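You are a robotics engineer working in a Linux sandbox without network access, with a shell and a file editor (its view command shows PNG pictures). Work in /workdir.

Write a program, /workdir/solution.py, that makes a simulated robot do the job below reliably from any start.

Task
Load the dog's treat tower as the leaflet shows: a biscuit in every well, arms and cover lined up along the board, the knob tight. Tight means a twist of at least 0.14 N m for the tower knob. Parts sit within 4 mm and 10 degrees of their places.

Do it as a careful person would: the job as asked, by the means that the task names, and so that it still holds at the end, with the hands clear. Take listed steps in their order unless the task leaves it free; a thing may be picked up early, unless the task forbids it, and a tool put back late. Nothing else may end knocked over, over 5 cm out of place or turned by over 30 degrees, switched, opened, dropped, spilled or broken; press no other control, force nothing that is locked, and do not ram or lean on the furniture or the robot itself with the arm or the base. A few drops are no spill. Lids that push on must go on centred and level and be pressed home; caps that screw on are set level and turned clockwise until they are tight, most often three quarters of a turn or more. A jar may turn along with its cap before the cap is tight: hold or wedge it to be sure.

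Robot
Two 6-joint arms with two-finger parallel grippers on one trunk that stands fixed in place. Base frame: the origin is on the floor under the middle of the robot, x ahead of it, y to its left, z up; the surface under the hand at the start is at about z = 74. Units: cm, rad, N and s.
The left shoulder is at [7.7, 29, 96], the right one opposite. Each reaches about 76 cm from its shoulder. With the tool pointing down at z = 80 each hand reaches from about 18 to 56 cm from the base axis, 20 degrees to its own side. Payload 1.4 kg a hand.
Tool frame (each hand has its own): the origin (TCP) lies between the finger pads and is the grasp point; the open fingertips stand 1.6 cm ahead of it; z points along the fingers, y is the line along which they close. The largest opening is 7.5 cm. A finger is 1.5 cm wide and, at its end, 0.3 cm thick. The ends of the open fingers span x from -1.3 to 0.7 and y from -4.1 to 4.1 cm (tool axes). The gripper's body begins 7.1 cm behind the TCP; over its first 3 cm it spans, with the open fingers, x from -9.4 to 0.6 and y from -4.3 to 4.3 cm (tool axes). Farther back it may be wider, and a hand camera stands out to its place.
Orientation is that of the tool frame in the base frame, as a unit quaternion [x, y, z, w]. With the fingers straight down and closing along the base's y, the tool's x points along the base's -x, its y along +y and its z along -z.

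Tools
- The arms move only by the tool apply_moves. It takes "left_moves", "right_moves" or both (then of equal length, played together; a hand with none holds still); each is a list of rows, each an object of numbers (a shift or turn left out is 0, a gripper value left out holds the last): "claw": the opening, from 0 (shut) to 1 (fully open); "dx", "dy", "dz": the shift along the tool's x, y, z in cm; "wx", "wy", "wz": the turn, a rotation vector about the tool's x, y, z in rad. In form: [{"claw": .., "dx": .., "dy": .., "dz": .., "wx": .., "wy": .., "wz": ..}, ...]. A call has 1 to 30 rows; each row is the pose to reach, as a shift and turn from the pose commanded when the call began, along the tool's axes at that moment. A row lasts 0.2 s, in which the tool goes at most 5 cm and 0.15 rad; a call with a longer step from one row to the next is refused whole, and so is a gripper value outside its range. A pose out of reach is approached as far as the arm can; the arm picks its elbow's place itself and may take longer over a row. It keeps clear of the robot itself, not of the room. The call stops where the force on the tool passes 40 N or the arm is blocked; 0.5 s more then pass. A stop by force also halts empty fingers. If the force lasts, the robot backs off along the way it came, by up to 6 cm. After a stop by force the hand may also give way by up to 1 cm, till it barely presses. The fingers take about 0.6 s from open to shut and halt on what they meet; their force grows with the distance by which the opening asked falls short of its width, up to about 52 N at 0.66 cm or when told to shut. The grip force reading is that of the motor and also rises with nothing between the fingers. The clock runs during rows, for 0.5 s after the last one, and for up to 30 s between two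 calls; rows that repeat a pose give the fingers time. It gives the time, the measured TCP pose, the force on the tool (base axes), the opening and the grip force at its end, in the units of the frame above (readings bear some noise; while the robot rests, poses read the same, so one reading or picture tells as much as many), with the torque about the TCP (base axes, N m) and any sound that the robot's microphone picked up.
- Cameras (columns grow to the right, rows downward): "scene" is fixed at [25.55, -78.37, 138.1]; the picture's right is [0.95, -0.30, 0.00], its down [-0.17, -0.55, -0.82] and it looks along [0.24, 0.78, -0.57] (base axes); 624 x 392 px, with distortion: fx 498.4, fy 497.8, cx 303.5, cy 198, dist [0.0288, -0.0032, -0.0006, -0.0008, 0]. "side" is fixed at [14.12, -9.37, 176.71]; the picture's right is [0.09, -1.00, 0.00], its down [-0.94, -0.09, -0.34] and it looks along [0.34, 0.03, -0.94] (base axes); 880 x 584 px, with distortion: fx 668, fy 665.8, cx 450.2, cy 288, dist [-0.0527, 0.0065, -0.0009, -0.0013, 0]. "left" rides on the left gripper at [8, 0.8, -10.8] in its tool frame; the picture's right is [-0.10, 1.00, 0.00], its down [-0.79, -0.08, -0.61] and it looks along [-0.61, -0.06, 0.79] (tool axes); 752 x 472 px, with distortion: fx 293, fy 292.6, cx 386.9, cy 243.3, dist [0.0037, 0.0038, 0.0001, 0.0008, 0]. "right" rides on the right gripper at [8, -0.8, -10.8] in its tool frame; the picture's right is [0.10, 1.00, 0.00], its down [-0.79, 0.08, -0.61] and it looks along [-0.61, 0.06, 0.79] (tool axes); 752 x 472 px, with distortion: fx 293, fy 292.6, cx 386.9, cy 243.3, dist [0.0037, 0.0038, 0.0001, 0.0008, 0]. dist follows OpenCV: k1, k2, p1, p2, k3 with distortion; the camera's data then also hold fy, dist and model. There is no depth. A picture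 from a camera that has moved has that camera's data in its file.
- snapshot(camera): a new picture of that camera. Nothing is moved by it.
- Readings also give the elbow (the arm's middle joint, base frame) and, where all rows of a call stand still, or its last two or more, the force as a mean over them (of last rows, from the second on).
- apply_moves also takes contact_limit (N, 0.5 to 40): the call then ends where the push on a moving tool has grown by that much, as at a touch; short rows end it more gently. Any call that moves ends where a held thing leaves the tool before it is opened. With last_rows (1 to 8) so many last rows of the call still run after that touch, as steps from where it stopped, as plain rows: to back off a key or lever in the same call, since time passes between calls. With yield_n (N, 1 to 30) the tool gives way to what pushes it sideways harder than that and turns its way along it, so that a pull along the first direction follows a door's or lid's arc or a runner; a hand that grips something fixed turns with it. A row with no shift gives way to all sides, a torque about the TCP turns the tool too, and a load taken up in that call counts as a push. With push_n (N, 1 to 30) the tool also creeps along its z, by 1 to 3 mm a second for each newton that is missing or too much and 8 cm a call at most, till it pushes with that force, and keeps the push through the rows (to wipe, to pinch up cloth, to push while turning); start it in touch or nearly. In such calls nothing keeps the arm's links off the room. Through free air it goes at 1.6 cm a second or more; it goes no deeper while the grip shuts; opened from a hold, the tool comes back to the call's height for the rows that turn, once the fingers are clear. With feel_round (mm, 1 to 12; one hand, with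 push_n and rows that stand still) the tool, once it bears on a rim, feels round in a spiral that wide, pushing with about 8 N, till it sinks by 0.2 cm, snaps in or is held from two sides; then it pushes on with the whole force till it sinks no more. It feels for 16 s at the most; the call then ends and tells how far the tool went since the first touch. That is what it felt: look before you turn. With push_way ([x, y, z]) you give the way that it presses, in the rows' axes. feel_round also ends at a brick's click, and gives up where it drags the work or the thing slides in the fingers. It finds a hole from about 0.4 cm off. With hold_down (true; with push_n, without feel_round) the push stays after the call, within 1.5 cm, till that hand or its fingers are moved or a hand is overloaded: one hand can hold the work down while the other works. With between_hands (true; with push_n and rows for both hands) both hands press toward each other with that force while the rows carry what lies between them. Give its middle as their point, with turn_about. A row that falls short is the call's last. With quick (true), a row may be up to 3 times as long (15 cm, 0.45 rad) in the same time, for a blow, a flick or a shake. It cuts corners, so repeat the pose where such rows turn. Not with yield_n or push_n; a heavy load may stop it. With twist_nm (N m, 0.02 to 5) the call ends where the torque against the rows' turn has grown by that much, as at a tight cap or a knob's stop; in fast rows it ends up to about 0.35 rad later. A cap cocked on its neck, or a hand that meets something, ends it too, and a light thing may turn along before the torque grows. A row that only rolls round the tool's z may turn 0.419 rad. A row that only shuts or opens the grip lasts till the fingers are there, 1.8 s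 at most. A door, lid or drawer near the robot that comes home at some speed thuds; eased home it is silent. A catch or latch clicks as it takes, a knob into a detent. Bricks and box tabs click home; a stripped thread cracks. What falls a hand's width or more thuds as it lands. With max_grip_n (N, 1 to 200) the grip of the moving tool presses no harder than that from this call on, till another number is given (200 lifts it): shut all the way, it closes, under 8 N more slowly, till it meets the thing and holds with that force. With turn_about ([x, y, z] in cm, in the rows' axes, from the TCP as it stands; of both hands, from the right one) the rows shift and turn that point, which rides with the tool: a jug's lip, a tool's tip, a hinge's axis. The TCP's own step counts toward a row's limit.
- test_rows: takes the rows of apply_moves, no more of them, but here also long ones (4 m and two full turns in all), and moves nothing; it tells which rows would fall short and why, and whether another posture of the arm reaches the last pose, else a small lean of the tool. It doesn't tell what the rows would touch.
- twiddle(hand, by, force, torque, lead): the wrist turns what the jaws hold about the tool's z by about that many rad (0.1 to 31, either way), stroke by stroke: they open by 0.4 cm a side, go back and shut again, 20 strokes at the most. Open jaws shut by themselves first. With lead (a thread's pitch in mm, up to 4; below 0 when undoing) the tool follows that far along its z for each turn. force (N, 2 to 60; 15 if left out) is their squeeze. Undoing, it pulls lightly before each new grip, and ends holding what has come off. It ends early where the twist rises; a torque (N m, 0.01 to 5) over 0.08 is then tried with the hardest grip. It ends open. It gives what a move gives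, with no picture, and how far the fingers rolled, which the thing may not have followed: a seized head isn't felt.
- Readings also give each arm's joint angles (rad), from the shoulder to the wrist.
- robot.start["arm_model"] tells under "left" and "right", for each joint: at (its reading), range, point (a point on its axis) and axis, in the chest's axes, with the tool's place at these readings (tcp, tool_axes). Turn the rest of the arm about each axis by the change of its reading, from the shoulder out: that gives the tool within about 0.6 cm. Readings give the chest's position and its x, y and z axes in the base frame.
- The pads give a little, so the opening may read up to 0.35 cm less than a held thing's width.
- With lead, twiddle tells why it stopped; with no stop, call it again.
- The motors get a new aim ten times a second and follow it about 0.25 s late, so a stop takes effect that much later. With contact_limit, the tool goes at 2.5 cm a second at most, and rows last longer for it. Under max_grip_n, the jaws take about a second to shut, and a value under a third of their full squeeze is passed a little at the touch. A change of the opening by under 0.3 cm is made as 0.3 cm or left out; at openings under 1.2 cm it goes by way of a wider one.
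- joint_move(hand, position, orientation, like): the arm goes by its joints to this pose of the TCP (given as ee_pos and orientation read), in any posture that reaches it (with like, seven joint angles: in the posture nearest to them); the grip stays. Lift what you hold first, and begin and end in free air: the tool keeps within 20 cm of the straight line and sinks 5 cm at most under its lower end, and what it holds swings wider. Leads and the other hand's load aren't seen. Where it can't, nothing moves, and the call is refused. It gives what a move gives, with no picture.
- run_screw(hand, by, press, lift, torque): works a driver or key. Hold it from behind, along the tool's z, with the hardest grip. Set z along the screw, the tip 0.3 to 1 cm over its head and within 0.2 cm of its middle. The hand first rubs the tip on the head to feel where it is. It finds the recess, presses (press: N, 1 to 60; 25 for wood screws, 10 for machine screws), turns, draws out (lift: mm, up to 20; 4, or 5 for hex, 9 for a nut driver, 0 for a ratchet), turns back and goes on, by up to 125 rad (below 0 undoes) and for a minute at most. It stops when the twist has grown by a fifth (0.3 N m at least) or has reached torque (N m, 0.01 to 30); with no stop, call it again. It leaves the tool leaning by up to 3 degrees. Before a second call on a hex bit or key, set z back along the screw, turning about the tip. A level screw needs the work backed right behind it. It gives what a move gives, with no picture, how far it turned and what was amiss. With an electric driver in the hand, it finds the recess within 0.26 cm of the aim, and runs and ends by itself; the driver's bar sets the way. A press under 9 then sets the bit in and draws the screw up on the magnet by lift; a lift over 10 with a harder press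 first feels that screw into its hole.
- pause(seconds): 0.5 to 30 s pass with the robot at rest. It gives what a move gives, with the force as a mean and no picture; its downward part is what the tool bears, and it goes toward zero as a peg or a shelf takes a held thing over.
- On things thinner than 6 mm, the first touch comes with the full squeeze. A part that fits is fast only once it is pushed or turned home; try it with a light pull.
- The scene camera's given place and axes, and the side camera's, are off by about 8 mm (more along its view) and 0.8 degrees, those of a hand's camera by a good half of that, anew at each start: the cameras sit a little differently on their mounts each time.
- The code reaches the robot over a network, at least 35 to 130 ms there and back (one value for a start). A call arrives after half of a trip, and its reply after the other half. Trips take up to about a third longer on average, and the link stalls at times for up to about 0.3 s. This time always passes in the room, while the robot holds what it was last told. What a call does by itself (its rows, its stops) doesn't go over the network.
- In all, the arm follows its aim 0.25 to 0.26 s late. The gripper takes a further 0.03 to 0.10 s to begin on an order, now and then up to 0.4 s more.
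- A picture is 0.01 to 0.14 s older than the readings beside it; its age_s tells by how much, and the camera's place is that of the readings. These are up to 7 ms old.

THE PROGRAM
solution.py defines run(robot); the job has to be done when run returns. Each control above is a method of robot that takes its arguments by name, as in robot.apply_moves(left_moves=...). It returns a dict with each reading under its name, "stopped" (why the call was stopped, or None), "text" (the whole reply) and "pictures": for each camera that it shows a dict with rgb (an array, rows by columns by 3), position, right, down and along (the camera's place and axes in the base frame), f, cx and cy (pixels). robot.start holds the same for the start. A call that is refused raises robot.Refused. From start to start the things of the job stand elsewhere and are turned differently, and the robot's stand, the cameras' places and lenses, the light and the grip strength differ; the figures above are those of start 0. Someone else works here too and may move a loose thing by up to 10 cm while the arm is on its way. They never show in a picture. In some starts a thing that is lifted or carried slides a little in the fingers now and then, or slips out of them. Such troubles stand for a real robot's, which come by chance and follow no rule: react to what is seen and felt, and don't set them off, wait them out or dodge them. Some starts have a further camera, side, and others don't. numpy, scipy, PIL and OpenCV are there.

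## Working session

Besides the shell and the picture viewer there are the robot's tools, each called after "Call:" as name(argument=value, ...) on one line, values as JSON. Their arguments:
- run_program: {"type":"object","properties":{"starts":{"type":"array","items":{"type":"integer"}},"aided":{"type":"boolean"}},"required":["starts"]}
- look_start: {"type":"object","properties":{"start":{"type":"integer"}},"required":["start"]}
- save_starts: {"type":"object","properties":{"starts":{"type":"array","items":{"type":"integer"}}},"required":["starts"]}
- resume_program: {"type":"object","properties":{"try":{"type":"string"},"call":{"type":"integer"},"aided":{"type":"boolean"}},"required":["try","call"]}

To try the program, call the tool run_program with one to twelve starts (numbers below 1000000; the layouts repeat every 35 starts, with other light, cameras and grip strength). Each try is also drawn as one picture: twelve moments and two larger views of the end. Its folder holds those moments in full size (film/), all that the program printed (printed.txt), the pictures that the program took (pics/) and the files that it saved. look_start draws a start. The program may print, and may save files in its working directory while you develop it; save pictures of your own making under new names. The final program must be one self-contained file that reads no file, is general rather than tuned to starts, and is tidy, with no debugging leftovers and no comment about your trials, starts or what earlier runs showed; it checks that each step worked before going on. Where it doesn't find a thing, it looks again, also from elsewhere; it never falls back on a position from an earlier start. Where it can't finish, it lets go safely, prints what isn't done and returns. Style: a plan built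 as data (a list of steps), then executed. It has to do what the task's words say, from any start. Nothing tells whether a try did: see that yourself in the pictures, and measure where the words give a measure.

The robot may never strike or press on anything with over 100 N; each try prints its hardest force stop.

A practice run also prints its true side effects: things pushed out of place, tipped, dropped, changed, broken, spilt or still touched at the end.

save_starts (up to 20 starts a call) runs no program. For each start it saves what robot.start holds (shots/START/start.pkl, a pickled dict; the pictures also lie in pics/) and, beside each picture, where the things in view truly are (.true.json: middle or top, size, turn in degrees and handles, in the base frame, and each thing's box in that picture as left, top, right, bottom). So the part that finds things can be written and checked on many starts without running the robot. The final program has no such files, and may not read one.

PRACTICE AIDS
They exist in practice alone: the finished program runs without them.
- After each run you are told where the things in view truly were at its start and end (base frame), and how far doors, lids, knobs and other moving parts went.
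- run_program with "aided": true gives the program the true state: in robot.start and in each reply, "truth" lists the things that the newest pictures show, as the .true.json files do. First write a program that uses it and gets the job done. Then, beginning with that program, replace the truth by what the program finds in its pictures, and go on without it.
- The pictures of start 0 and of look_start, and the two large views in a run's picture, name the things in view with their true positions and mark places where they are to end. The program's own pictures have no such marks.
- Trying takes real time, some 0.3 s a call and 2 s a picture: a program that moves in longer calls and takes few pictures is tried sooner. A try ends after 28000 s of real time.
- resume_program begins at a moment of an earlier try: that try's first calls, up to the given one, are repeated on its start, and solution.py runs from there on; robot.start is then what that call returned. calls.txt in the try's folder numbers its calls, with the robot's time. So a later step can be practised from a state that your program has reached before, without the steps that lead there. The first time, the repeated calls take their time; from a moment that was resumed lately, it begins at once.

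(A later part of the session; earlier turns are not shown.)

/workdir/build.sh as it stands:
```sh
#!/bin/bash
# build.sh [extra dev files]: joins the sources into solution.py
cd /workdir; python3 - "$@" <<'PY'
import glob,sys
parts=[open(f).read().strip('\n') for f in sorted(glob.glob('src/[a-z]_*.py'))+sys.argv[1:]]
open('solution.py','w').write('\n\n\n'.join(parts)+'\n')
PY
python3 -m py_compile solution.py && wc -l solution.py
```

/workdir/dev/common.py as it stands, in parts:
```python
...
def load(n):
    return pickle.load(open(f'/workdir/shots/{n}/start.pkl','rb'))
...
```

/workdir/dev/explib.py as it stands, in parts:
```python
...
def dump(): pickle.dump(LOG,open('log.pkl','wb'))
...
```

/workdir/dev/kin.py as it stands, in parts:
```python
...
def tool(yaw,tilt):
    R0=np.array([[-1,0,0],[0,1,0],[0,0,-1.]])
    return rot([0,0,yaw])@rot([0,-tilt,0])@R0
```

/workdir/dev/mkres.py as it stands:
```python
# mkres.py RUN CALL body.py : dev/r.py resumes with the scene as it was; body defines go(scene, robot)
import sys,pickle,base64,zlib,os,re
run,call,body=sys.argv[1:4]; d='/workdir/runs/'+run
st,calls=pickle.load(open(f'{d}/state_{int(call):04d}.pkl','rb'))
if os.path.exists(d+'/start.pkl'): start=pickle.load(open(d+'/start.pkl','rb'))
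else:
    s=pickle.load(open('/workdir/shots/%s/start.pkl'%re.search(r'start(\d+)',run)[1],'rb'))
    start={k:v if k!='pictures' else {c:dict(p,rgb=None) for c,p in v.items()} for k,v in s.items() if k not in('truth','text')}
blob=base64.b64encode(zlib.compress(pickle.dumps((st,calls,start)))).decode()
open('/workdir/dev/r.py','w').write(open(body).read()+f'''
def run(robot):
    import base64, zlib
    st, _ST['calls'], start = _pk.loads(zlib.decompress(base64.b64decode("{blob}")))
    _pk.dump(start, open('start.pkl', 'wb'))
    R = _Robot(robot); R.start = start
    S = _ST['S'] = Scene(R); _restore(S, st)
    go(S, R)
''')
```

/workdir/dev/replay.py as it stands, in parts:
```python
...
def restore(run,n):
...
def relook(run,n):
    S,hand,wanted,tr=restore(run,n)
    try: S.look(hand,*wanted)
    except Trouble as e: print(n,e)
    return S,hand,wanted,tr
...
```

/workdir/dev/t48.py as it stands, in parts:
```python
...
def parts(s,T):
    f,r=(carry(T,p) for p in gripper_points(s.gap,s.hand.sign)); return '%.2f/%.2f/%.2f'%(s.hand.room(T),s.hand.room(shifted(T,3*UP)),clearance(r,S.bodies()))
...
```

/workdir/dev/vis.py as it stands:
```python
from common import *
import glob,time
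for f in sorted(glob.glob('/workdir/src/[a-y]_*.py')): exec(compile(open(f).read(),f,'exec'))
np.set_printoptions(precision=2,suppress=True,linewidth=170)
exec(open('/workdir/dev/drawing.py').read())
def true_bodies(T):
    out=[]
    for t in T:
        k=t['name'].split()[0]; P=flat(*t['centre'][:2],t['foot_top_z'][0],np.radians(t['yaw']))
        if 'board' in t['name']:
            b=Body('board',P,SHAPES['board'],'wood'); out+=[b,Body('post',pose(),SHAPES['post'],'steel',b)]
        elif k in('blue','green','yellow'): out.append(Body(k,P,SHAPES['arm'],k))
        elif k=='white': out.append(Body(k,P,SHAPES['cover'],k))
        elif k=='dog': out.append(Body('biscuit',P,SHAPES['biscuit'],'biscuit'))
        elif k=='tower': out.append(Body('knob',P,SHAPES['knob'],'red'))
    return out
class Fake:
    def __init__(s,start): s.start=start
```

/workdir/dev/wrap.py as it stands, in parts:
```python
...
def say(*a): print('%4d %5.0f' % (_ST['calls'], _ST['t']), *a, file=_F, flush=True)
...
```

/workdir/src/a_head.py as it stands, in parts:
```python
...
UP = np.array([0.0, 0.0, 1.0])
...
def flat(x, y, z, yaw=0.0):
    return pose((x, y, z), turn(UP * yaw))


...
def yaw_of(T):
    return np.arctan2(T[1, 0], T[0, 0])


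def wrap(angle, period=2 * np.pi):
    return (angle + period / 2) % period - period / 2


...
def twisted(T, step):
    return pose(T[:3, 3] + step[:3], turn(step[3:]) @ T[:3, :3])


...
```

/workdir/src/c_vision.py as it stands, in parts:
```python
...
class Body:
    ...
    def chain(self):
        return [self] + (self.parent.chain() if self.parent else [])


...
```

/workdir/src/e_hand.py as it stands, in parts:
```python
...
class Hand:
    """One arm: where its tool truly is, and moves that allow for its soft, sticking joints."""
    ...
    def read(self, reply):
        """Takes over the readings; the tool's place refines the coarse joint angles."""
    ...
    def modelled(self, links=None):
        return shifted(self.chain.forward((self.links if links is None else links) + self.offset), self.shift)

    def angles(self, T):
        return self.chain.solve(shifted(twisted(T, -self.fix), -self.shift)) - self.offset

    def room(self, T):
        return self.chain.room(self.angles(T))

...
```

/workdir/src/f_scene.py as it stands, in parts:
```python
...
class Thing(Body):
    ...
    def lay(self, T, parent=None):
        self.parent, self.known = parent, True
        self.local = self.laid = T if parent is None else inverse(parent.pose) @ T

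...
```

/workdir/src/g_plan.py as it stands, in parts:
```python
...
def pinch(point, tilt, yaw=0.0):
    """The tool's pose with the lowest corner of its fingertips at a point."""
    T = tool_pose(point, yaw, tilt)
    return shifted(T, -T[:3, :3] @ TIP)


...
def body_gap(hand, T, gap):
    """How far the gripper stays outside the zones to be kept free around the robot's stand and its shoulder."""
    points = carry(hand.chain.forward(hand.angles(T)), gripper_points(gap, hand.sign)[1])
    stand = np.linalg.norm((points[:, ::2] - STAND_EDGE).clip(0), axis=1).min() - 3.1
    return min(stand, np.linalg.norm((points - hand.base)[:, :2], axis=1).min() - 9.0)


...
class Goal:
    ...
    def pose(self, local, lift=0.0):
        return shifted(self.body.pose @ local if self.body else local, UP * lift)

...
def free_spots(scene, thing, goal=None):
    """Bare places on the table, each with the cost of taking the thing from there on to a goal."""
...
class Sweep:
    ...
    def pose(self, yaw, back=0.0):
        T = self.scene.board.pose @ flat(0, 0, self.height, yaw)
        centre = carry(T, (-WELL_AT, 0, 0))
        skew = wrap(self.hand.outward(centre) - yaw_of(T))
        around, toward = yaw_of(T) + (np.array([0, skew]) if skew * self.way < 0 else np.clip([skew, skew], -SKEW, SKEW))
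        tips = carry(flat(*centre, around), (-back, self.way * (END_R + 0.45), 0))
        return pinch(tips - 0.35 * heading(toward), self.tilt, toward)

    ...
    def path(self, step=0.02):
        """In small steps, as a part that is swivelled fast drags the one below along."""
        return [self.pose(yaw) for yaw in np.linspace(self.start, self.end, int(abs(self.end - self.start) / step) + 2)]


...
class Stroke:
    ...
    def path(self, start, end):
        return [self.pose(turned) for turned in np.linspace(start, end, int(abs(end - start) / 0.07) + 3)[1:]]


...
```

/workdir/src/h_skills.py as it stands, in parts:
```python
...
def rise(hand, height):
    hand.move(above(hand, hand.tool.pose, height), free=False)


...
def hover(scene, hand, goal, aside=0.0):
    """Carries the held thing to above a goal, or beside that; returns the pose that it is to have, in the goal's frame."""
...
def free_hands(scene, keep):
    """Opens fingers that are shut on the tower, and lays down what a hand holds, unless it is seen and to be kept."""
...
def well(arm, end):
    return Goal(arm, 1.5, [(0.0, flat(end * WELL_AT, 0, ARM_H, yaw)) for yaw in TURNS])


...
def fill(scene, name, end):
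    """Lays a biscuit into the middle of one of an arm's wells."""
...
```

Call:
run_program(starts=[121,124,125,126,127,128,129,130,131,132,133,134], aided=true)

```text
start 121: the program ran to its end; ended at 1635 s after 889 calls; force stops 0; side effects: none; picture: runs/072_start121/film.png
truly, at the start (base frame, cm): treat tower board middle [61.8, -11.1, 80.4], turned -88.0 degrees; blue swivel arm middle [59.9, -31.5, 75.2], turned 1.0 degrees; dog biscuit middle [37.2, -25.7, 74.7], turned -161.0 degrees; dog biscuit middle [33.2, 2.9, 74.7], turned -139.0 degrees; yellow swivel arm middle [53.4, 29.3, 75.2], turned 101.0 degrees; dog biscuit middle [40.9, 4.1, 74.7], turned -61.0 degrees; dog biscuit middle [41.9, -4.7, 74.7], turned 6.0 degrees; green swivel arm middle [48.8, -44.5, 75.2], turned 18.0 degrees; dog biscuit middle [46.7, -13.0, 74.7], turned 104.0 degrees; dog biscuit middle [44.8, -22.4, 74.7], turned -144.0 degrees; white swivel cover middle [58.7, 12.5, 74.7], turned 0.0 degrees; tower knob middle [28.7, -7.9, 75.2], turned -131.0 degrees
truly, at the end (base frame, cm): treat tower board middle [61.6, -11.2, 80.4], turned -89.0 degrees; blue swivel arm middle [61.6, -11.2, 78.4], turned 90.0 degrees; dog biscuit middle [61.4, -4.4, 78.5], turned -160.0 degrees; dog biscuit middle [61.4, -4.4, 83.4], turned -169.0 degrees; yellow swivel arm middle [61.5, -11.2, 80.8], turned 90.0 degrees; dog biscuit middle [61.7, -4.4, 80.9], turned -40.0 degrees; dog biscuit middle [61.4, -18.0, 80.9], turned -44.0 degrees; green swivel arm middle [61.6, -11.2, 83.2], turned 90.0 degrees; dog biscuit middle [61.5, -18.1, 78.5], turned 103.0 degrees; dog biscuit middle [61.3, -17.9, 83.4], turned -166.0 degrees; white swivel cover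 middle [61.5, -11.2, 85.1], turned -90.0 degrees; tower knob middle [61.6, -11.2, 87.1], turned 151.0 degrees; scrap tray middle [53.0, -62.2, 75.1], turned -90.0 degrees
The treat tower is loaded.

start 124: the program ran to its end; ended at 1377 s after 794 calls; force stops 0; side effects: none; picture: runs/072_start124/film.png
truly, at the start (base frame, cm): treat tower board middle [56.5, -1.2, 80.4], turned -77.0 degrees; blue swivel arm middle [54.5, -23.1, 75.2], turned 0.0 degrees; dog biscuit middle [36.9, -3.2, 74.7], turned -89.0 degrees; dog biscuit middle [53.1, 21.5, 74.7], turned -166.0 degrees; yellow swivel arm middle [40.5, 36.2, 75.2], turned 52.0 degrees; dog biscuit middle [39.3, -9.5, 74.7], turned 145.0 degrees; dog biscuit middle [23.5, 9.6, 74.7], turned -17.0 degrees; green swivel arm middle [53.7, -35.9, 75.2], turned 27.0 degrees; dog biscuit middle [33.4, 13.5, 74.7], turned -27.0 degrees; dog biscuit middle [32.5, -14.9, 74.7], turned -120.0 degrees; white swivel cover middle [62.5, 28.9, 74.7], turned 87.0 degrees; tower knob middle [26.0, -11.7, 75.2], turned -106.0 degrees
truly, at the end (base frame, cm): treat tower board middle [56.3, -1.3, 80.4], turned -79.0 degrees; blue swivel arm middle [56.3, -1.2, 78.4], turned 101.0 degrees; dog biscuit middle [57.7, -7.9, 78.5], turned -78.0 degrees; dog biscuit middle [55.0, 5.5, 78.5], turned 104.0 degrees; yellow swivel arm middle [56.3, -1.2, 80.8], turned -78.0 degrees; dog biscuit middle [57.8, -7.9, 80.9], turned -177.0 degrees; green swivel arm middle [56.3, -1.2, 83.2], turned 100.0 degrees; dog biscuit middle [55.1, 5.4, 83.4], turned -152.0 degrees; dog biscuit middle [55.0, 5.5, 80.9], turned -64.0 degrees; white swivel cover middle [56.3, -1.2, 85.1], turned -78.0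 degrees; tower knob middle [56.3, -1.3, 87.1], turned -37.0 degrees; scrap tray middle [48.0, -52.2, 75.1], turned -90.0 degrees; thumb nut middle [48.5, -70.0, 86.0], turned -90.0 degrees; stove fan head middle [46.7, -70.0, 83.0], turned -90.0 degrees; new module middle [48.5, -70.0, 80.5], turned -90.0 degrees; stove fan foot middle [48.5, -70.0, 80.1], turned -90.0 degrees
knob tight: the parts had turned with the knob
The treat tower is loaded.

start 125: the program ran to its end; ended at 1387 s after 795 calls; force stops 0; side effects: none; picture: runs/072_start125/film.png
truly, at the start (base frame, cm): treat tower board middle [58.4, -6.7, 80.4], turned -84.0 degrees; blue swivel arm middle [56.4, -27.7, 75.2], turned -1.0 degrees; dog biscuit middle [49.2, 29.3, 74.7], turned -142.0 degrees; dog biscuit middle [38.2, 26.6, 74.7], turned 66.0 degrees; yellow swivel arm middle [64.4, 27.8, 75.2], turned -178.0 degrees; dog biscuit middle [44.3, -12.2, 74.7], turned 179.0 degrees; dog biscuit middle [37.9, -2.7, 74.7], turned -102.0 degrees; green swivel arm middle [56.7, -40.7, 75.2], turned 142.0 degrees; dog biscuit middle [33.9, 9.1, 74.7], turned -104.0 degrees; dog biscuit middle [31.9, -25.2, 74.7], turned -125.0 degrees; white swivel cover middle [51.0, 15.0, 74.7], turned 0.0 degrees; tower knob middle [39.9, -22.7, 75.2], turned -96.0 degrees
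truly, at the end (base frame, cm): treat tower board middle [58.5, -6.7, 80.4], turned -85.0 degrees; blue swivel arm middle [58.5, -6.8, 78.4], turned 94.0 degrees; dog biscuit middle [58.0, 0.0, 78.5], turned 153.0 degrees; dog biscuit middle [57.6, -0.1, 80.9], turned 0.0 degrees; yellow swivel arm middle [58.5, -6.7, 80.8], turned 97.0 degrees; dog biscuit middle [58.0, -0.1, 83.4], turned 133.0 degrees; dog biscuit middle [58.9, -13.5, 78.5], turned -98.0 degrees; green swivel arm middle [58.5, -6.7, 83.2], turned -84.0 degrees; dog biscuit middle [59.1, -13.5, 80.9], turned -166.0 degrees; dog biscuit middle [58.8, -13.5, 83.4], turned 150.0 degrees; white swivel cover middle [58.4, -6.8, 85.1], turned -81.0 degrees; tower knob middle [58.5, -6.7, 87.1], turned -114.0 degrees; scrap tray middle [48.0, -57.2, 75.1], turned -90.0 degrees
The treat tower is loaded.

start 126: the program ran to its end; ended at 1601 s after 923 calls; force stops 0; side effects: none; picture: runs/072_start126/film.png
truly, at the start (base frame, cm): treat tower board middle [63.4, -7.8, 80.4], turned -84.0 degrees; blue swivel arm middle [57.4, -30.6, 75.2], turned -3.0 degrees; dog biscuit middle [42.9, -7.7, 74.7], turned -11.0 degrees; dog biscuit middle [48.3, -11.3, 74.7], turned -166.0 degrees; yellow swivel arm middle [58.0, 23.4, 75.2], turned -174.0 degrees; dog biscuit middle [48.6, 1.0, 74.7], turned 123.0 degrees; dog biscuit middle [32.2, 7.8, 74.7], turned -70.0 degrees; green swivel arm middle [59.9, -43.4, 75.2], turned 164.0 degrees; dog biscuit middle [43.0, -19.8, 74.7], turned -94.0 degrees; dog biscuit middle [41.9, 8.5, 74.7], turned -162.0 degrees; white swivel cover middle [57.4, 14.0, 74.7], turned -1.0 degrees; tower knob middle [34.9, -31.9, 75.2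], turned -13.0 degrees
truly, at the end (base frame, cm): treat tower board middle [63.1, -7.6, 80.4], turned -86.0 degrees; blue swivel arm middle [63.2, -7.6, 78.4], turned 94.0 degrees; dog biscuit middle [63.5, -14.4, 78.5], turned -161.0 degrees; yellow swivel arm middle [63.1, -7.6, 80.8], turned 94.0 degrees; dog biscuit middle [62.5, -0.8, 78.5], turned 129.0 degrees; dog biscuit middle [62.6, -0.9, 80.9], turned -91.0 degrees; green swivel arm middle [63.1, -7.6, 83.2], turned -87.0 degrees; dog biscuit middle [63.5, -14.3, 83.4], turned -85.0 degrees; dog biscuit middle [62.6, -0.9, 83.4], turned 177.0 degrees; white swivel cover middle [63.1, -7.6, 85.1], turned 95.0 degrees; tower knob middle [63.1, -7.6, 87.1], turned 106.0 degrees; scrap tray middle [53.0, -62.2, 75.1], turned -90.0 degrees
yellow arm onto the post: stopped in row 6 (right hand): the held thing left the tool; the commanded pose is now the measured one
first biscuit into the yellow arm: the biscuit has been moved
The treat tower is loaded.

start 127: the program ran to its end; ended at 1444 s after 830 calls; force stops 0; side effects: none; picture: runs/072_start127/film.png
truly, at the start (base frame, cm): treat tower board middle [57.2, 5.8, 80.4], turned -92.0 degrees; blue swivel arm middle [55.3, -13.2, 75.2], turned 2.0 degrees; dog biscuit middle [44.7, 33.7, 74.7], turned -108.0 degrees; dog biscuit middle [44.0, 7.7, 74.7], turned 124.0 degrees; yellow swivel arm middle [57.2, 42.5, 75.2], turned 12.0 degrees; dog biscuit middle [37.8, 6.9, 74.7], turned -58.0 degrees; dog biscuit middle [46.6, -21.7, 74.7], turned 29.0 degrees; green swivel arm middle [60.7, -31.4, 75.2], turned -171.0 degrees; dog biscuit middle [41.9, -27.4, 74.7], turned 24.0 degrees; dog biscuit middle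 [38.3, 23.6, 74.7], turned -128.0 degrees; white swivel cover middle [58.2, 27.3, 74.7], turned 178.0 degrees; tower knob middle [35.4, -3.6, 75.2], turned -28.0 degrees
truly, at the end (base frame, cm): treat tower board middle [57.2, 5.8, 80.4], turned -92.0 degrees; blue swivel arm middle [57.2, 5.8, 78.4], turned 88.0 degrees; dog biscuit middle [57.4, 12.6, 78.5], turned 53.0 degrees; yellow swivel arm middle [57.1, 5.8, 80.8], turned -91.0 degrees; dog biscuit middle [57.2, 12.8, 80.9], turned -130.0 degrees; dog biscuit middle [57.0, -0.8, 80.9], turned 30.0 degrees; green swivel arm middle [57.2, 5.9, 83.2], turned -90.0 degrees; dog biscuit middle [56.8, -1.0, 78.5], turned 21.0 degrees; dog biscuit middle [57.1, 12.7, 83.4], turned 161.0 degrees; white swivel cover middle [57.1, 5.8, 85.1], turned 93.0 degrees; tower knob middle [57.2, 5.8, 87.1], turned 178.0 degrees; scrap tray middle [48.0, -47.2, 75.1], turned -90.0 degrees; thumb nut middle [48.5, -65.0, 86.0], turned -90.0 degrees; stove fan head middle [46.7, -65.0, 83.0], turned -90.0 degrees; new module middle [48.5, -65.0, 80.5], turned -90.0 degrees; stove fan foot middle [48.5, -65.0, 80.1], turned -90.0 degrees
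knob onto the stud: stopped in row 8 (left hand): the held thing left the tool; the commanded pose is now the measured one
The treat tower is loaded.

start 128: the program ran to its end; ended at 1494 s after 858 calls; force stops 0; side effects: none; picture: runs/072_start128/film.png
truly, at the start (base frame, cm): treat tower board middle [67.0, -16.0, 80.4], turned 89.0 degrees; blue swivel arm middle [65.0, -37.0, 75.2], turned 3.0 degrees; dog biscuit middle [49.2, -26.8, 74.7], turned -116.0 degrees; dog biscuit middle [33.3, -25.9, 74.7], turned 139.0 degrees; yellow swivel arm middle [58.4, 22.3, 75.2], turned -19.0 degrees; dog biscuit middle [51.3, -14.9, 74.7], turned 98.0 degrees; dog biscuit middle [42.7, 9.1, 74.7], turned -132.0 degrees; green swivel arm middle [73.0, -51.6, 75.2], turned 151.0 degrees; dog biscuit middle [46.9, -50.4, 74.7], turned -179.0 degrees; dog biscuit middle [31.9, 6.0, 74.7], turned -135.0 degrees; white swivel cover middle [60.6, 7.0, 74.7], turned -26.0 degrees; tower knob middle [39.2, -11.4, 75.2], turned 31.0 degrees
truly, at the end (base frame, cm): treat tower board middle [66.8, -16.1, 80.4], turned 88.0 degrees; blue swivel arm middle [66.9, -16.1, 78.4], turned 90.0 degrees; dog biscuit middle [67.0, -9.5, 78.5], turned -131.0 degrees; dog biscuit middle [66.9, -9.5, 83.4], turned 97.0 degrees; yellow swivel arm middle [66.9, -16.1, 80.8], turned 89.0 degrees; dog biscuit middle [66.8, -22.9, 80.9], turned -134.0 degrees; green swivel arm middle [66.8, -16.1, 83.2], turned -91.0 degrees; dog biscuit middle [66.7, -23.0, 83.4], turned -170.0 degrees; dog biscuit middle [67.1, -9.4, 80.9], turned -161.0 degrees; white swivel cover middle [66.8, -16.1, 85.1], turned 89.0 degrees; tower knob middle [66.8, -16.1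, 87.1], turned 30.0 degrees
The treat tower is loaded.

start 129: the program ran to its end; ended at 1425 s after 830 calls; force stops 0; side effects: none; picture: runs/072_start129/film.png
truly, at the start (base frame, cm): treat tower board middle [61.9, 5.7, 80.4], turned 92.0 degrees; blue swivel arm middle [64.6, -19.7, 75.2], turned 5.0 degrees; dog biscuit middle [31.3, -3.4, 74.7], turned 67.0 degrees; dog biscuit middle [35.1, 32.0, 74.7], turned 10.0 degrees; yellow swivel arm middle [57.7, 43.2, 75.2], turned -63.0 degrees; dog biscuit middle [37.0, -9.0, 74.7], turned 128.0 degrees; dog biscuit middle [37.6, 4.6, 74.7], turned 46.0 degrees; green swivel arm middle [47.2, -29.9, 75.2], turned -174.0 degrees; dog biscuit middle [38.2, -20.2, 74.7], turned -75.0 degrees; dog biscuit middle [27.6, 11.5, 74.7], turned -23.0 degrees; white swivel cover middle [59.5, 27.2, 74.7], turned -3.0 degrees; tower knob middle [47.0, -15.6, 75.2], turned -87.0 degrees; scrap tray middle [48.0, -47.2, 75.1], turned -90.0 degrees; thumb nut middle [48.5, -65.0, 86.0], turned -90.0 degrees; stove fan head middle [46.7, -65.0, 83.0], turned -90.0 degrees; stove fan foot middle [48.5, -65.0, 80.1], turned -90.0 degrees
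truly, at the end (base frame, cm): treat tower board middle [61.9, 5.7, 80.4], turned 92.0 degrees; blue swivel arm middle [61.9, 5.7, 78.4], turned 91.0 degrees; dog biscuit middle [61.6, 12.3, 80.9], turned 161.0 degrees; dog biscuit middle [61.7, 12.5, 78.5], turned -69.0 degrees; yellow swivel arm middle [61.9, 5.7, 80.8], turned -87.0 degrees; dog biscuit middle [62.1, -1.2, 78.5], turned 140.0 degrees; dog biscuit middle [61.8, 12.4, 83.4], turned 127.0 degrees; green swivel arm middle [61.9, 5.7, 83.2], turned -89.0 degrees; dog biscuit middle [62.3, -1.1, 80.9], turned -16.0 degrees; dog biscuit middle [62.3, -1.1, 83.4], turned -162.0 degrees; white swivel cover middle [61.8, 5.7, 85.1], turned -85.0 degrees; tower knob middle [61.9, 5.7, 87.1], turned -48.0 degrees; scrap tray middle [48.0, -47.2, 75.1], turned -90.0 degrees; thumb nut middle [48.5, -65.0, 86.0], turned -90.0 degrees; stove fan head middle [46.7, -65.0, 83.0], turned -90.0 degrees; new module middle [48.5, -65.0, 80.5], turned -90.0 degrees
first biscuit into the yellow arm: the biscuit has been moved
The treat tower is loaded.

start 130: the program ran to its end; ended at 1445 s after 831 calls; force stops 0; side effects: none; picture: runs/072_start130/film.png
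truly, at the start (base frame, cm): treat tower board middle [58.6, -6.9, 80.4], turned -90.0 degrees; blue swivel arm middle [55.0, -26.5, 75.2], turned 0.0 degrees; dog biscuit middle [36.9, -16.6, 74.7], turned -134.0 degrees; dog biscuit middle [45.3, -13.5, 74.7], turned 96.0 degrees; yellow swivel arm middle [61.6, 29.1, 75.2], turned 161.0 degrees; dog biscuit middle [40.3, -23.4, 74.7], turned 130.0 degrees; dog biscuit middle [35.5, 18.9, 74.7], turned -95.0 degrees; green swivel arm middle [51.5, -40.1, 75.2], turned 3.0 degrees; dog biscuit middle [39.6, 11.1, 74.7], turned 43.0 degrees; dog biscuit middle [43.6, -7.5, 74.7], turned 21.0 degrees; white swivel cover middle [54.8, 14.8, 74.7], turned -7.0 degrees; tower knob middle [34.4, -5.1, 75.2], turned 55.0 degrees
truly, at the end (base frame, cm): treat tower board middle [58.5, -7.0, 80.4], turned -90.0 degrees; blue swivel arm middle [58.5, -7.0, 78.4], turned 89.0 degrees; dog biscuit middle [58.5, -0.2, 83.4], turned -67.0 degrees; dog biscuit middle [58.5, -14.0, 83.4], turned 53.0 degrees; yellow swivel arm middle [58.5, -7.0, 80.8], turned 91.0 degrees; dog biscuit middle [58.6, -0.2, 78.5], turned 129.0 degrees; dog biscuit middle [58.4, -0.2, 80.9], turned -39.0 degrees; green swivel arm middle [58.5, -7.0, 83.2], turned 91.0 degrees; dog biscuit middle [58.5, -13.7, 80.9], turned 24.0 degrees; dog biscuit middle [58.2, -13.9, 78.5], turned 22.0 degrees; white swivel cover middle [58.5, -7.0, 85.1], turned -91.0 degrees; tower knob middle [58.5, -7.0, 87.1], turned 0.0 degrees; scrap tray middle [48.0, -57.2, 75.1], turned -90.0 degrees; thumb nut middle [48.5, -75.0, 86.0], turned -90.0 degrees
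second biscuit into the yellow arm: the biscuit has been moved
The treat tower is loaded.

start 131: the program ran to its end; ended at 1462 s after 879 calls; force stops 0; side effects: none; picture: runs/072_start131/film.png
truly, at the start (base frame, cm): treat tower board middle [59.0, -1.6, 80.4], turned 77.0 degrees; blue swivel arm middle [53.2, -22.0, 75.2], turned 2.0 degrees; dog biscuit middle [57.5, 39.3, 74.7], turned 110.0 degrees; dog biscuit middle [39.6, 8.9, 74.7], turned -5.0 degrees; yellow swivel arm middle [49.6, 29.4, 75.2], turned -6.0 degrees; dog biscuit middle [30.1, 2.7, 74.7], turned 47.0 degrees; dog biscuit middle [34.0, -17.3, 74.7], turned 121.0 degrees; green swivel arm middle [60.0, -32.6, 75.2], turned -169.0 degrees; dog biscuit middle [36.5, 18.5, 74.7], turned 0.0 degrees; dog biscuit middle [29.5, -12.1, 74.7], turned 177.0 degrees; white swivel cover middle [58.4, 20.0, 74.7], turned 176.0 degrees; tower knob middle [42.9, -2.9, 75.2], turned -90.0 degrees
truly, at the end (base frame, cm): treat tower board middle [59.0, -1.7, 80.4], turned 76.0 degrees; blue swivel arm middle [59.0, -1.7, 78.4], turned 76.0 degrees; dog biscuit middle [60.9, 4.9, 78.5], turned 56.0 degrees; dog biscuit middle [60.5, 5.2, 80.9], turned -57.0 degrees; yellow swivel arm middle [59.0, -1.6, 80.8], turned -102.0 degrees; dog biscuit middle [57.3, -8.2, 78.5], turned 63.0 degrees; dog biscuit middle [60.3, 5.0, 83.4], turned -177.0 degrees; green swivel arm middle [59.0, -1.6, 83.2], turned -102.0 degrees; dog biscuit middle [57.4, -8.2, 80.9], turned -38.0 degrees; dog biscuit middle [57.4, -8.2, 83.4], turned 94.0 degrees; white swivel cover middle [59.0, -1.6, 85.1], turned 78.0 degrees; tower knob middle [59.0, -1.7, 87.1], turned -139.0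 degrees; scrap tray middle [48.0, -52.2, 75.1], turned -90.0 degrees; thumb nut middle [48.5, -70.0, 86.0], turned -90.0 degrees; stove fan head middle [46.7, -70.0, 83.0], turned -90.0 degrees; new module middle [48.5, -70.0, 80.5], turned -90.0 degrees
The treat tower is loaded.

start 132: the program ran to its end; ended at 1401 s after 817 calls; force stops 0; side effects: none; picture: runs/072_start132/film.png
truly, at the start (base frame, cm): treat tower board middle [58.9, -8.9, 80.4], turned -82.0 degrees; blue swivel arm middle [39.6, -30.8, 75.2], turned 7.0 degrees; dog biscuit middle [45.1, 2.3, 74.7], turned 168.0 degrees; dog biscuit middle [44.0, -11.2, 74.7], turned 58.0 degrees; yellow swivel arm middle [55.7, 24.9, 75.2], turned 4.0 degrees; dog biscuit middle [59.7, 34.5, 74.7], turned -125.0 degrees; dog biscuit middle [44.0, 9.6, 74.7], turned 104.0 degrees; green swivel arm middle [72.1, -44.6, 75.2], turned 77.0 degrees; dog biscuit middle [37.0, 5.0, 74.7], turned 56.0 degrees; dog biscuit middle [39.8, -3.5, 74.7], turned 24.0 degrees; white swivel cover middle [57.5, 13.7, 74.7], turned 13.0 degrees; tower knob middle [41.9, -18.0, 75.2], turned -169.0 degrees
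truly, at the end (base frame, cm): treat tower board middle [58.8, -9.0, 80.4], turned -83.0 degrees; blue swivel arm middle [58.8, -9.0, 78.4], turned 96.0 degrees; dog biscuit middle [57.8, -2.3, 83.4], turned -117.0 degrees; dog biscuit middle [59.5, -15.9, 78.5], turned 18.0 degrees; yellow swivel arm middle [58.8, -9.0, 80.8], turned -84.0 degrees; dog biscuit middle [58.1, -2.2, 78.5], turned -178.0 degrees; dog biscuit middle [58.1, -2.1, 80.9], turned 177.0 degrees; green swivel arm middle [58.8, -9.0, 83.2], turned 98.0 degrees; dog biscuit middle [59.7, -15.7, 83.4], turned -7.0 degrees; dog biscuit middle [59.5, -15.9, 80.9], turned -30.0 degrees; white swivel cover middle [58.8, -9.0, 85.1], turned -83.0 degrees; tower knob middle [58.8, -9.0, 87.1], turned 170.0 degrees; scrap tray middle [48.0, -57.2, 75.1], turned -90.0 degrees; thumb nut middle [48.5, -75.0, 86.0], turned -90.0 degrees
second biscuit into the blue arm: the biscuit has been moved
The treat tower is loaded.

start 133: the program ran to its end; ended at 1437 s after 846 calls; force stops 0; side effects: none; picture: runs/072_start133/film.png
truly, at the start (base frame, cm): treat tower board middle [60.7, 1.3, 80.4], turned -85.0 degrees; blue swivel arm middle [62.7, -21.6, 75.2], turned 13.0 degrees; dog biscuit middle [42.6, 12.0, 74.7], turned -96.0 degrees; dog biscuit middle [50.9, 35.7, 74.7], turned -139.0 degrees; yellow swivel arm middle [68.7, 30.8, 75.2], turned -4.0 degrees; dog biscuit middle [54.5, 29.4, 74.7], turned -87.0 degrees; dog biscuit middle [43.3, -28.9, 74.7], turned 141.0 degrees; green swivel arm middle [62.2, -32.7, 75.2], turned -173.0 degrees; dog biscuit middle [36.0, 12.9, 74.7], turned -172.0 degrees; dog biscuit middle [39.1, -4.9, 74.7], turned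 14.0 degrees; white swivel cover middle [57.8, 21.4, 74.7], turned -1.0 degrees; tower knob middle [42.1, 2.6, 75.2], turned 6.0 degrees
truly, at the end (base frame, cm): treat tower board middle [60.5, 1.3, 80.4], turned -85.0 degrees; blue swivel arm middle [60.6, 1.3, 78.4], turned 95.0 degrees; dog biscuit middle [61.3, -5.3, 80.9], turned -90.0 degrees; dog biscuit middle [59.8, 8.2, 80.9], turned 167.0 degrees; yellow swivel arm middle [60.5, 1.4, 80.8], turned -84.0 degrees; dog biscuit middle [60.0, 8.1, 78.5], turned -142.0 degrees; dog biscuit middle [61.1, -5.4, 78.5], turned 146.0 degrees; green swivel arm middle [60.6, 1.3, 83.2], turned -85.0 degrees; dog biscuit middle [59.8, 8.1, 83.4], turned 143.0 degrees; dog biscuit middle [60.9, -5.5, 83.4], turned 29.0 degrees; white swivel cover middle [60.5, 1.4, 85.1], turned -82.0 degrees; tower knob middle [60.5, 1.3, 87.1], turned -25.0 degrees; scrap tray middle [53.0, -52.2, 75.1], turned -90.0 degrees; thumb nut middle [53.5, -70.0, 86.0], turned -90.0 degrees; stove fan head middle [51.7, -70.0, 83.0], turned -90.0 degrees
The treat tower is loaded.

start 134: the program ran to its end; ended at 588 s after 341 calls; force stops 0; side effects: dt biscuit3 is still touched; picture: runs/072_start134/film.png
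truly, at the start (base frame, cm): treat tower board middle [51.2, -8.6, 80.4], turned -94.0 degrees; blue swivel arm middle [60.4, -29.0, 75.2], turned -176.0 degrees; dog biscuit middle [36.9, 1.5, 74.7], turned -128.0 degrees; dog biscuit middle [31.6, -11.5, 74.7], turned 103.0 degrees; yellow swivel arm middle [57.9, 29.6, 75.2], turned -152.0 degrees; dog biscuit middle [37.5, -9.1, 74.7], turned 44.0 degrees; dog biscuit middle [36.1, -39.9, 74.7], turned 153.0 degrees; green swivel arm middle [63.8, -43.8, 75.2], turned -20.0 degrees; dog biscuit middle [43.1, -26.8, 74.7], turned 117.0 degrees; dog biscuit middle [30.6, -27.4, 74.7], turned 60.0 degrees; white swivel cover middle [54.2, 11.5, 74.7], turned 3.0 degrees; tower knob middle [43.0, -33.2, 75.2], turned 173.0 degrees
truly, at the end (base frame, cm): treat tower board middle [51.2, -8.6, 80.4], turned -94.0 degrees; blue swivel arm middle [51.2, -8.6, 78.4], turned -96.0 degrees; dog biscuit middle [51.5, -1.9, 81.0], turned -104.0 degrees; dog biscuit middle [52.1, -1.9, 78.5], turned 139.0 degrees; yellow swivel arm middle [51.3, -8.6, 80.8], turned 87.0 degrees; dog biscuit middle [50.9, -15.4, 81.0], turned 24.0 degrees; dog biscuit middle [36.2, -39.9, 78.8], turned 153.0 degrees; green swivel arm middle [51.2, -8.6, 83.2], turned 86.0 degrees; dog biscuit middle [51.7, -2.0, 83.4], turned 112.0 degrees; dog biscuit middle [50.4, -15.2, 78.5], turned 84.0 degrees; white swivel cover middle [54.2, 11.5, 74.7], turned 3.0 degrees; tower knob middle [43.0, -33.2, 75.2], turned 173.0 degrees; scrap tray middle [48.0, -62.2, 75.1], turned -90.0 degrees; stove fan head middle [46.7, -80.0, 83.0], turned -90.0 degrees; stove fan foot middle [48.5, -80.0, 80.1], turned -90.0 degrees; thumb nut middle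 [48.5, -80.0, 86.0], turned -90.0 degrees
second biscuit into the yellow arm: the biscuit has been moved
second biscuit into the green arm: the right hand doesn't reach that far
second biscuit into the green arm: the right hand doesn't reach that far
second biscuit into the green arm: the right hand doesn't reach that far
second biscuit into the green arm: the right hand doesn't reach that far
second biscuit into the green arm: the right hand doesn't reach that far
second biscuit into the green arm: the right hand doesn't reach that far
second biscuit into the green arm: the right hand doesn't reach that far
hands clear: the right hand doesn't reach that far
hands clear: the right hand doesn't reach that far
hands clear: the right hand doesn't reach that far
hands clear: the right hand doesn't reach that far
hands clear: the right hand doesn't reach that far
hands clear: the right hand doesn't reach that far
hands clear: the right hand doesn't reach that far
Not done: second biscuit into the green arm, cover onto the post, arms and cover in line, knob onto the stud, knob tight, hands clear
```

```bash
cd /workdir/dev && grep offsets ../runs/072_start134/log.txt; grep -A9 "STEP fill green arm -1" ../runs/072_start134/log.txt | cut -c1-150; cat > t98.py <<'E'
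from replay import *
import glob
np.set_printoptions(precision=2,suppress=True,linewidth=150)
n=int(sorted(glob.glob('/workdir/runs/072_start134/looks/*'))[-1][-7:-4])
S,h,w,tr=restore('072_start134',n); b=w[0]
b.lay(flat(*b.place,yaw_of(h.tool.pose)+np.pi),h.tool); h.held=b
def run(path,gap=None,free=True):
    print('run')
    for q in path[::3]: print('  ',q,round(h.chain.room(q),2),h.modelled(q)[:3,3],round(body_gap(h,h.modelled(q),3.0),1))
    h.links=path[-1]; h.tool.local=twisted(h.modelled(),h.fix)
h.run=run; h.adrift=False; hover.__globals__['park']=lambda h:None
if len(sys.argv)>1: h.follow=lambda poses,gap=None,free=True: run([h.angles(T) for T in poses])
print(h.chain.low,h.chain.high)
rise(h,4.0); hover(S,h,well(S.parts['green arm'],-1))
E
python3 t98.py 1
```

```text
  25    35  offsets [-0.2 -0.2  0.  -4.4 -0.4  1.6 -0.1  0.1 -0.3] [-0.3 -0.1  0.   1.7 -2.1 -0.9  0.1 -0.1 -0.1] known 12
 329   564 STEP fill green arm -1
 329   564  take biscuit right tilt 40 [ 36.46 -40.03  74.  ]
 336   581  look 83 r d[ 0.1  0.1  0.1  0.3 -0.3  0. ] biscu 0.91/28 0.1s
 338   584  look 84 r d[ 0.1 -0.  -0.1  0.1 -0.1  0. ] biscu 0.98/26 0.1s
 341   588   gap 2.92 4.6
 341   588 TROUBLE the right hand doesn't reach that far
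 341   588 TROUBLE the right hand doesn't reach that far
 341   588 TROUBLE the right hand doesn't reach that far
 341   588  set_down
 341   588 TROUBLE the right hand doesn't reach that far
[-2.58 -1.54  0.03 -1.54  0.03 -2.06] [3.02 2.06 3.05 1.54 3.11 2.06]
run
   [-0.04  0.46  2.26  0.36  2.31  1.53] 0.53 [ 36.23 -39.35  76.66] 12.2
   [-0.04  0.35  2.23  0.5   2.31  1.53] 0.53 [ 36.23 -39.35  80.03] 12.3
run
   [-0.04  0.33  2.22  0.52  2.31  1.53] 0.53 [ 36.23 -39.35  80.72] 12.5
   [-0.04  0.18  2.1   0.8   2.31  1.53] 0.53 [ 36.23 -39.35  87.59] 14.2
   [-0.04  0.11  1.97  1.    2.31  1.53] 0.53 [ 36.23 -39.35  92.5 ] 15.5
   [-0.03  0.1   1.98  0.97  2.31  1.48] 0.57 [ 36.46 -38.99  92.5 ] 15.5
   [0.   0.06 2.02 0.88 2.3  1.35] 0.65 [ 37.09 -38.01  92.5 ] 15.6
   [0.04 0.01 2.08 0.75 2.26 1.15] 0.79 [ 38.06 -36.5   92.5 ] 16.0
   [ 0.08 -0.04  2.14  0.58  2.19  0.89] 0.9 [ 39.3  -34.57  92.5 ] 14.7
   [ 0.1  -0.07  2.19  0.43  2.06  0.62] 0.86 [ 40.73 -32.33  92.5 ] 12.9
   [ 0.11 -0.07  2.21  0.32  1.88  0.34] 0.85 [ 42.29 -29.89  92.5 ] 12.1
   [ 0.11 -0.02  2.17  0.27  1.66  0.07] 0.88 [ 43.91 -27.37  92.5 ] 13.1
   [ 0.11  0.06  2.09  0.28  1.45 -0.19] 0.88 [ 45.52 -24.86  92.5 ] 15.4
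   [ 0.11  0.17  1.95  0.38  1.25 -0.44] 0.81 [ 47.05 -22.48  92.5 ] 19.2
   [ 0.12  0.29  1.78  0.53  1.11 -0.7 ] 0.72 [ 48.42 -20.33  92.5 ] 23.6
   [ 0.14  0.43  1.58  0.73  1.01 -0.94] 0.62 [ 49.58 -18.53  92.5 ] 27.3
   [ 0.15  0.54  1.39  0.91  0.96 -1.13] 0.53 [ 50.44 -17.18  92.5 ] 28.4
   [ 0.16  0.62  1.26  1.03  0.93 -1.24] 0.46 [ 50.95 -16.39  92.5 ] 29.2
   [ 0.17  0.64  1.25  1.04  0.93 -1.27] 0.46 [ 51.05 -16.24  92.01] 29.2
```

```bash
cd /workdir/dev && cat > t99.py <<'E'
from replay import *
import glob
np.set_printoptions(precision=2,suppress=True,linewidth=150)
for dy in (0,0.02,-0.02):
  for which in (0,1):
    S,h,w,tr=restore('072_start134',84); b=w[0]
    h.tool.local=b.pose@pinch((-0.3,0,0.35),np.radians(40),dy); h.links=h.angles(h.tool.pose)
    b.lay(flat(*b.place,yaw_of(h.tool.pose)+np.pi),h.tool); h.held=b
    def follow(poses,gap=None,free=True):
        r=[h.room(T) for T in poses]
        if len(r)>6: print(dy,which,'room',round(min(r),2),'yaw',np.degrees([wrap(yaw_of(T)+np.pi) for T in (poses[0],poses[len(r)*3//5],poses[-1])]).round(),poses[-1][:3,3],'gap',round(min(body_gap(h,T,3.0) for T in poses),1))
        h.links=h.angles(poses[-1]); h.tool.local=twisted(h.modelled(),h.fix)
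    h.follow=follow; h.adrift=False; hover.__globals__['park']=lambda h:None
    rise(h,4.0); hover(S,h,free_spots(S,b) if which else well(S.parts['green arm'],-1))
E
python3 t99.py; grep -B1 -A4 "TROUBLE the bis" ../runs/072_start134/log.txt | cut -c1-120
```

```text
0 0 room 0.45 yaw [-90.  21.  86.] [ 50.97 -16.21  90.48] gap 12.1
0 1 room 0.42 yaw [-90.  19.  60.] [ 29.6  -30.69  81.53] gap 1.9
0.02 0 room 0.45 yaw [-89.  21.  86.] [ 50.96 -16.21  90.48] gap 12.1
0.02 1 room 0.42 yaw [-89.  20.  60.] [ 29.6  -30.68  81.53] gap 1.9
-0.02 0 room 0.45 yaw [-91.  20.  86.] [ 50.98 -16.21  90.48] gap 12.2
-0.02 1 room 0.43 yaw [-91.  19.  60.] [ 29.61 -30.69  81.53] gap 1.9
 238   422  look 57 l d[-0.2  0.1 -0.   0.5 -0.6  0.2] biscu 0.86/28 2.1s
 238   422 TROUBLE the biscuit has been moved
 238   422   gap 5.0 0.1
 238   422  take biscuit left tilt 40 [36.36 -6.86 74.  ]
 246   440  look 58 l d[-0.   0.2 -0.1  0.3 -0.1  0.1] biscu 0.87/28 0.1s
 248   443  look 59 l d[ 0.1 -0.1  0.  -0.2  0.2 -0.1] biscu 0.86/26 0.1s
```

```bash
cd /workdir/dev && cat > b1.py <<'E'
_fol = Hand.follow
def fol(h, poses, gap=None, free=True):
    try: _fol(h, poses, gap, free)
    except Trouble:
        say('links', h.links, 'fix', h.fix)
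        for T in poses[::max(1, len(poses) // 7)] + poses[-1:]: say('   ', T[:3, 3], round(np.degrees(wrap(yaw_of(T) + np.pi))), h.angles(T), round(h.room(T), 2))
        raise
Hand.follow = fol
def go(S, R):
    for f in (lambda: fill(S, 'green arm', -1), lambda: free_hands(S, False)):
        try: f()
        except Trouble: pass
E
python3 mkres.py 072_start134 329 b1.py; cd ..; ./build.sh dev/wrap.py dev/r.py
```

```text
2055 solution.py
```

Call:
resume_program(try="072_start134", call=329, aided=true)

```text
start 134: the program ran to its end; ended at 602 s after 24 calls; force stops 0; side effects: none; picture: runs/073_start134/film.png
truly, at the start (base frame, cm): treat tower board middle [51.2, -8.6, 80.4], turned -94.0 degrees; blue swivel arm middle [60.4, -29.0, 75.2], turned -176.0 degrees; dog biscuit middle [36.9, 1.5, 74.7], turned -128.0 degrees; dog biscuit middle [31.6, -11.5, 74.7], turned 103.0 degrees; yellow swivel arm middle [57.9, 29.6, 75.2], turned -152.0 degrees; dog biscuit middle [37.5, -9.1, 74.7], turned 44.0 degrees; dog biscuit middle [36.1, -39.9, 74.7], turned 153.0 degrees; green swivel arm middle [63.8, -43.8, 75.2], turned -20.0 degrees; dog biscuit middle [43.1, -26.8, 74.7], turned 117.0 degrees; dog biscuit middle [30.6, -27.4, 74.7], turned 60.0 degrees; white swivel cover middle [54.2, 11.5, 74.7], turned 3.0 degrees; tower knob middle [43.0, -33.2, 75.2], turned 173.0 degrees
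truly, at the end (base frame, cm): treat tower board middle [51.2, -8.6, 80.4], turned -94.0 degrees; blue swivel arm middle [51.2, -8.6, 78.4], turned -96.0 degrees; dog biscuit middle [51.5, -1.9, 81.0], turned -104.0 degrees; dog biscuit middle [52.1, -1.9, 78.5], turned 139.0 degrees; yellow swivel arm middle [51.3, -8.6, 80.8], turned 87.0 degrees; dog biscuit middle [50.9, -15.4, 81.0], turned 24.0 degrees; dog biscuit middle [50.8, -15.6, 83.4], turned -122.0 degrees; green swivel arm middle [51.2, -8.6, 83.2], turned 86.0 degrees; dog biscuit middle [51.7, -2.0, 83.4], turned 112.0 degrees; dog biscuit middle [50.4, -15.2, 78.5], turned 84.0 degrees; white swivel cover middle [54.2, 11.5, 74.7], turned 3.0 degrees; tower knob middle [43.0, -33.2, 75.2], turned 173.0 degrees; treat tower leaflet middle [81.8, -10.2, 87.3], turned -89.0 degrees
```

```bash
cd /workdir; cut -c1-150 runs/073*/log.txt
```

```text
 329     0  take biscuit right tilt 40 [ 36.46 -40.03  74.  ]
 336   577  look 1 r d[-0.2 -0.1  0.   0.5 -0.3  0.1] biscu 0.88/28 0.1s
 338   580  look 2 r d[ 0.1 -0.  -0.  -0.3 -0.3 -0. ] biscu 0.91/26 0.1s
 342   585   gap 2.92 4.6
 345   593  look 3 r d[ 0.   0.1 -0.  -0.1  0.1 -0. ] board 0.92/72 green 0.78/92 yaw -0.1/0 biscu 0.93/19 est[-6.66 -0.11 15.35] true[-6.8  -0.18 15.
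 347   595  look 4 r d[-0.   0.1 -0.  -0.1 -0.1 -0. ] board 0.88/77 biscu 0.95/19 est[-6.81  0.11 12.5 ] true[-7.02  0.01 12.5 ] yaw -0.1/-27 tilt 0.3
 350   598  look 5 r d[ 0.1 -0.  -0.  -0.1  0.1 -0.1] board 0.90/75 biscu 0.94/19 est[-6.89 -0.05 11.24] true[-7.01 -0.09 11.3 ] yaw -1.1/-28 tilt 0.9
 353   602  look 6 r d[-0.  -0.1  0.   0.2  0.1 -0. ] board 0.94/72 biscu 0.95/13 est[-6.89 -0.07  9.32] true[-7.01 -0.09  9.4 ] yaw -0.1/-28 tilt 0.0
```

```bash
cd /workdir && cat > solution.py <<'E'
import pickle
def run(robot):
    pickle.dump({k: v for k, v in robot.start.items() if k not in ("pictures", "truth")}, open("r.pkl", "wb"))
    raise SystemError("only reading")
E
```

```text
(no output)
```

Call:
resume_program(try="072_start134", call=341)

```text
start 134: the program crashed; ended at 588 s after 0 calls; force stops 0; side effects: dt biscuit3 is still touched; picture: runs/074_start134/film.png
truly, at the start (base frame, cm): treat tower board middle [51.2, -8.6, 80.4], turned -94.0 degrees; blue swivel arm middle [60.4, -29.0, 75.2], turned -176.0 degrees; dog biscuit middle [36.9, 1.5, 74.7], turned -128.0 degrees; dog biscuit middle [31.6, -11.5, 74.7], turned 103.0 degrees; yellow swivel arm middle [57.9, 29.6, 75.2], turned -152.0 degrees; dog biscuit middle [37.5, -9.1, 74.7], turned 44.0 degrees; dog biscuit middle [36.1, -39.9, 74.7], turned 153.0 degrees; green swivel arm middle [63.8, -43.8, 75.2], turned -20.0 degrees; dog biscuit middle [43.1, -26.8, 74.7], turned 117.0 degrees; dog biscuit middle [30.6, -27.4, 74.7], turned 60.0 degrees; white swivel cover middle [54.2, 11.5, 74.7], turned 3.0 degrees; tower knob middle [43.0, -33.2, 75.2], turned 173.0 degrees
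truly, at the end (base frame, cm): treat tower board middle [51.2, -8.6, 80.4], turned -94.0 degrees; blue swivel arm middle [51.2, -8.6, 78.4], turned -96.0 degrees; yellow swivel arm middle [51.3, -8.6, 80.8], turned 87.0 degrees; dog biscuit middle [36.2, -39.9, 78.8], turned 153.0 degrees; green swivel arm middle [51.2, -8.6, 83.2], turned 86.0 degrees; dog biscuit middle [51.7, -2.0, 83.4], turned 112.0 degrees; white swivel cover middle [54.2, 11.5, 74.7], turned 3.0 degrees; tower knob middle [43.0, -33.2, 75.2], turned 173.0 degrees; scrap tray middle [48.0, -62.2, 75.1], turned -90.0 degrees; stove fan head middle [46.7, -80.0, 83.0], turned -90.0 degrees; stove fan foot middle [48.5, -80.0, 80.1], turned -90.0 degrees
Traceback (most recent call last):
  File "solution.py", line 4, in run
    raise SystemError("only reading")
SystemError: only reading
```

```bash
cd /workdir && ./build.sh && cd dev && cat > t99.py <<'E'
from replay import *
import glob
np.set_printoptions(precision=2,suppress=True,linewidth=150)
rep=pickle.load(open('/workdir/runs/074_start134/r.pkl','rb'))
for dx in (-0.2,0,0.2):
  for which in (0,1):
    S,h,w,tr=relook('072_start134',84); b=w[0]
    h.read(rep); b.lay(flat(*(b.place+4*UP+(0,dx,0)),yaw_of(h.tool.pose)+np.pi),h.tool); h.held=b
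    def follow(poses,gap=None,free=True):
        r=[h.room(T) for T in poses]
        if len(r)>6: print(dx,which,'room',round(min(r),2),'yaw',np.degrees([wrap(yaw_of(T)+np.pi) for T in (poses[0],poses[len(r)*3//5],poses[-1])]).round(),poses[-1][:3,3],'gap',round(min(body_gap(h,T,3.0) for T in poses),1))
        h.links=h.angles(poses[-1]); h.tool.local=twisted(h.modelled(),h.fix)
    h.follow=follow; h.adrift=False; hover.__globals__['park']=lambda h:None
    hover(S,h,free_spots(S,b) if which else well(S.parts['green arm'],-1))
E
python3 t99.py
```

```text
1919 solution.py
-0.2 0 room 0.45 yaw [-90.  21.  86.] [ 50.86 -16.32  90.51] gap 12.1
-0.2 1 room 0.43 yaw [-90.  19.  60.] [ 29.46 -30.74  81.56] gap 1.8
0 0 room 0.45 yaw [-90.  21.  86.] [ 50.88 -16.12  90.51] gap 12.1
0 1 room 0.43 yaw [-90.  19.  60.] [ 29.56 -30.56  81.56] gap 1.9
0.2 0 room 0.45 yaw [-90.  21.  86.] [ 50.89 -15.92  90.51] gap 12.1
0.2 1 room 0.43 yaw [-90.  19.  60.] [ 29.66 -30.39  81.56] gap 1.9
```

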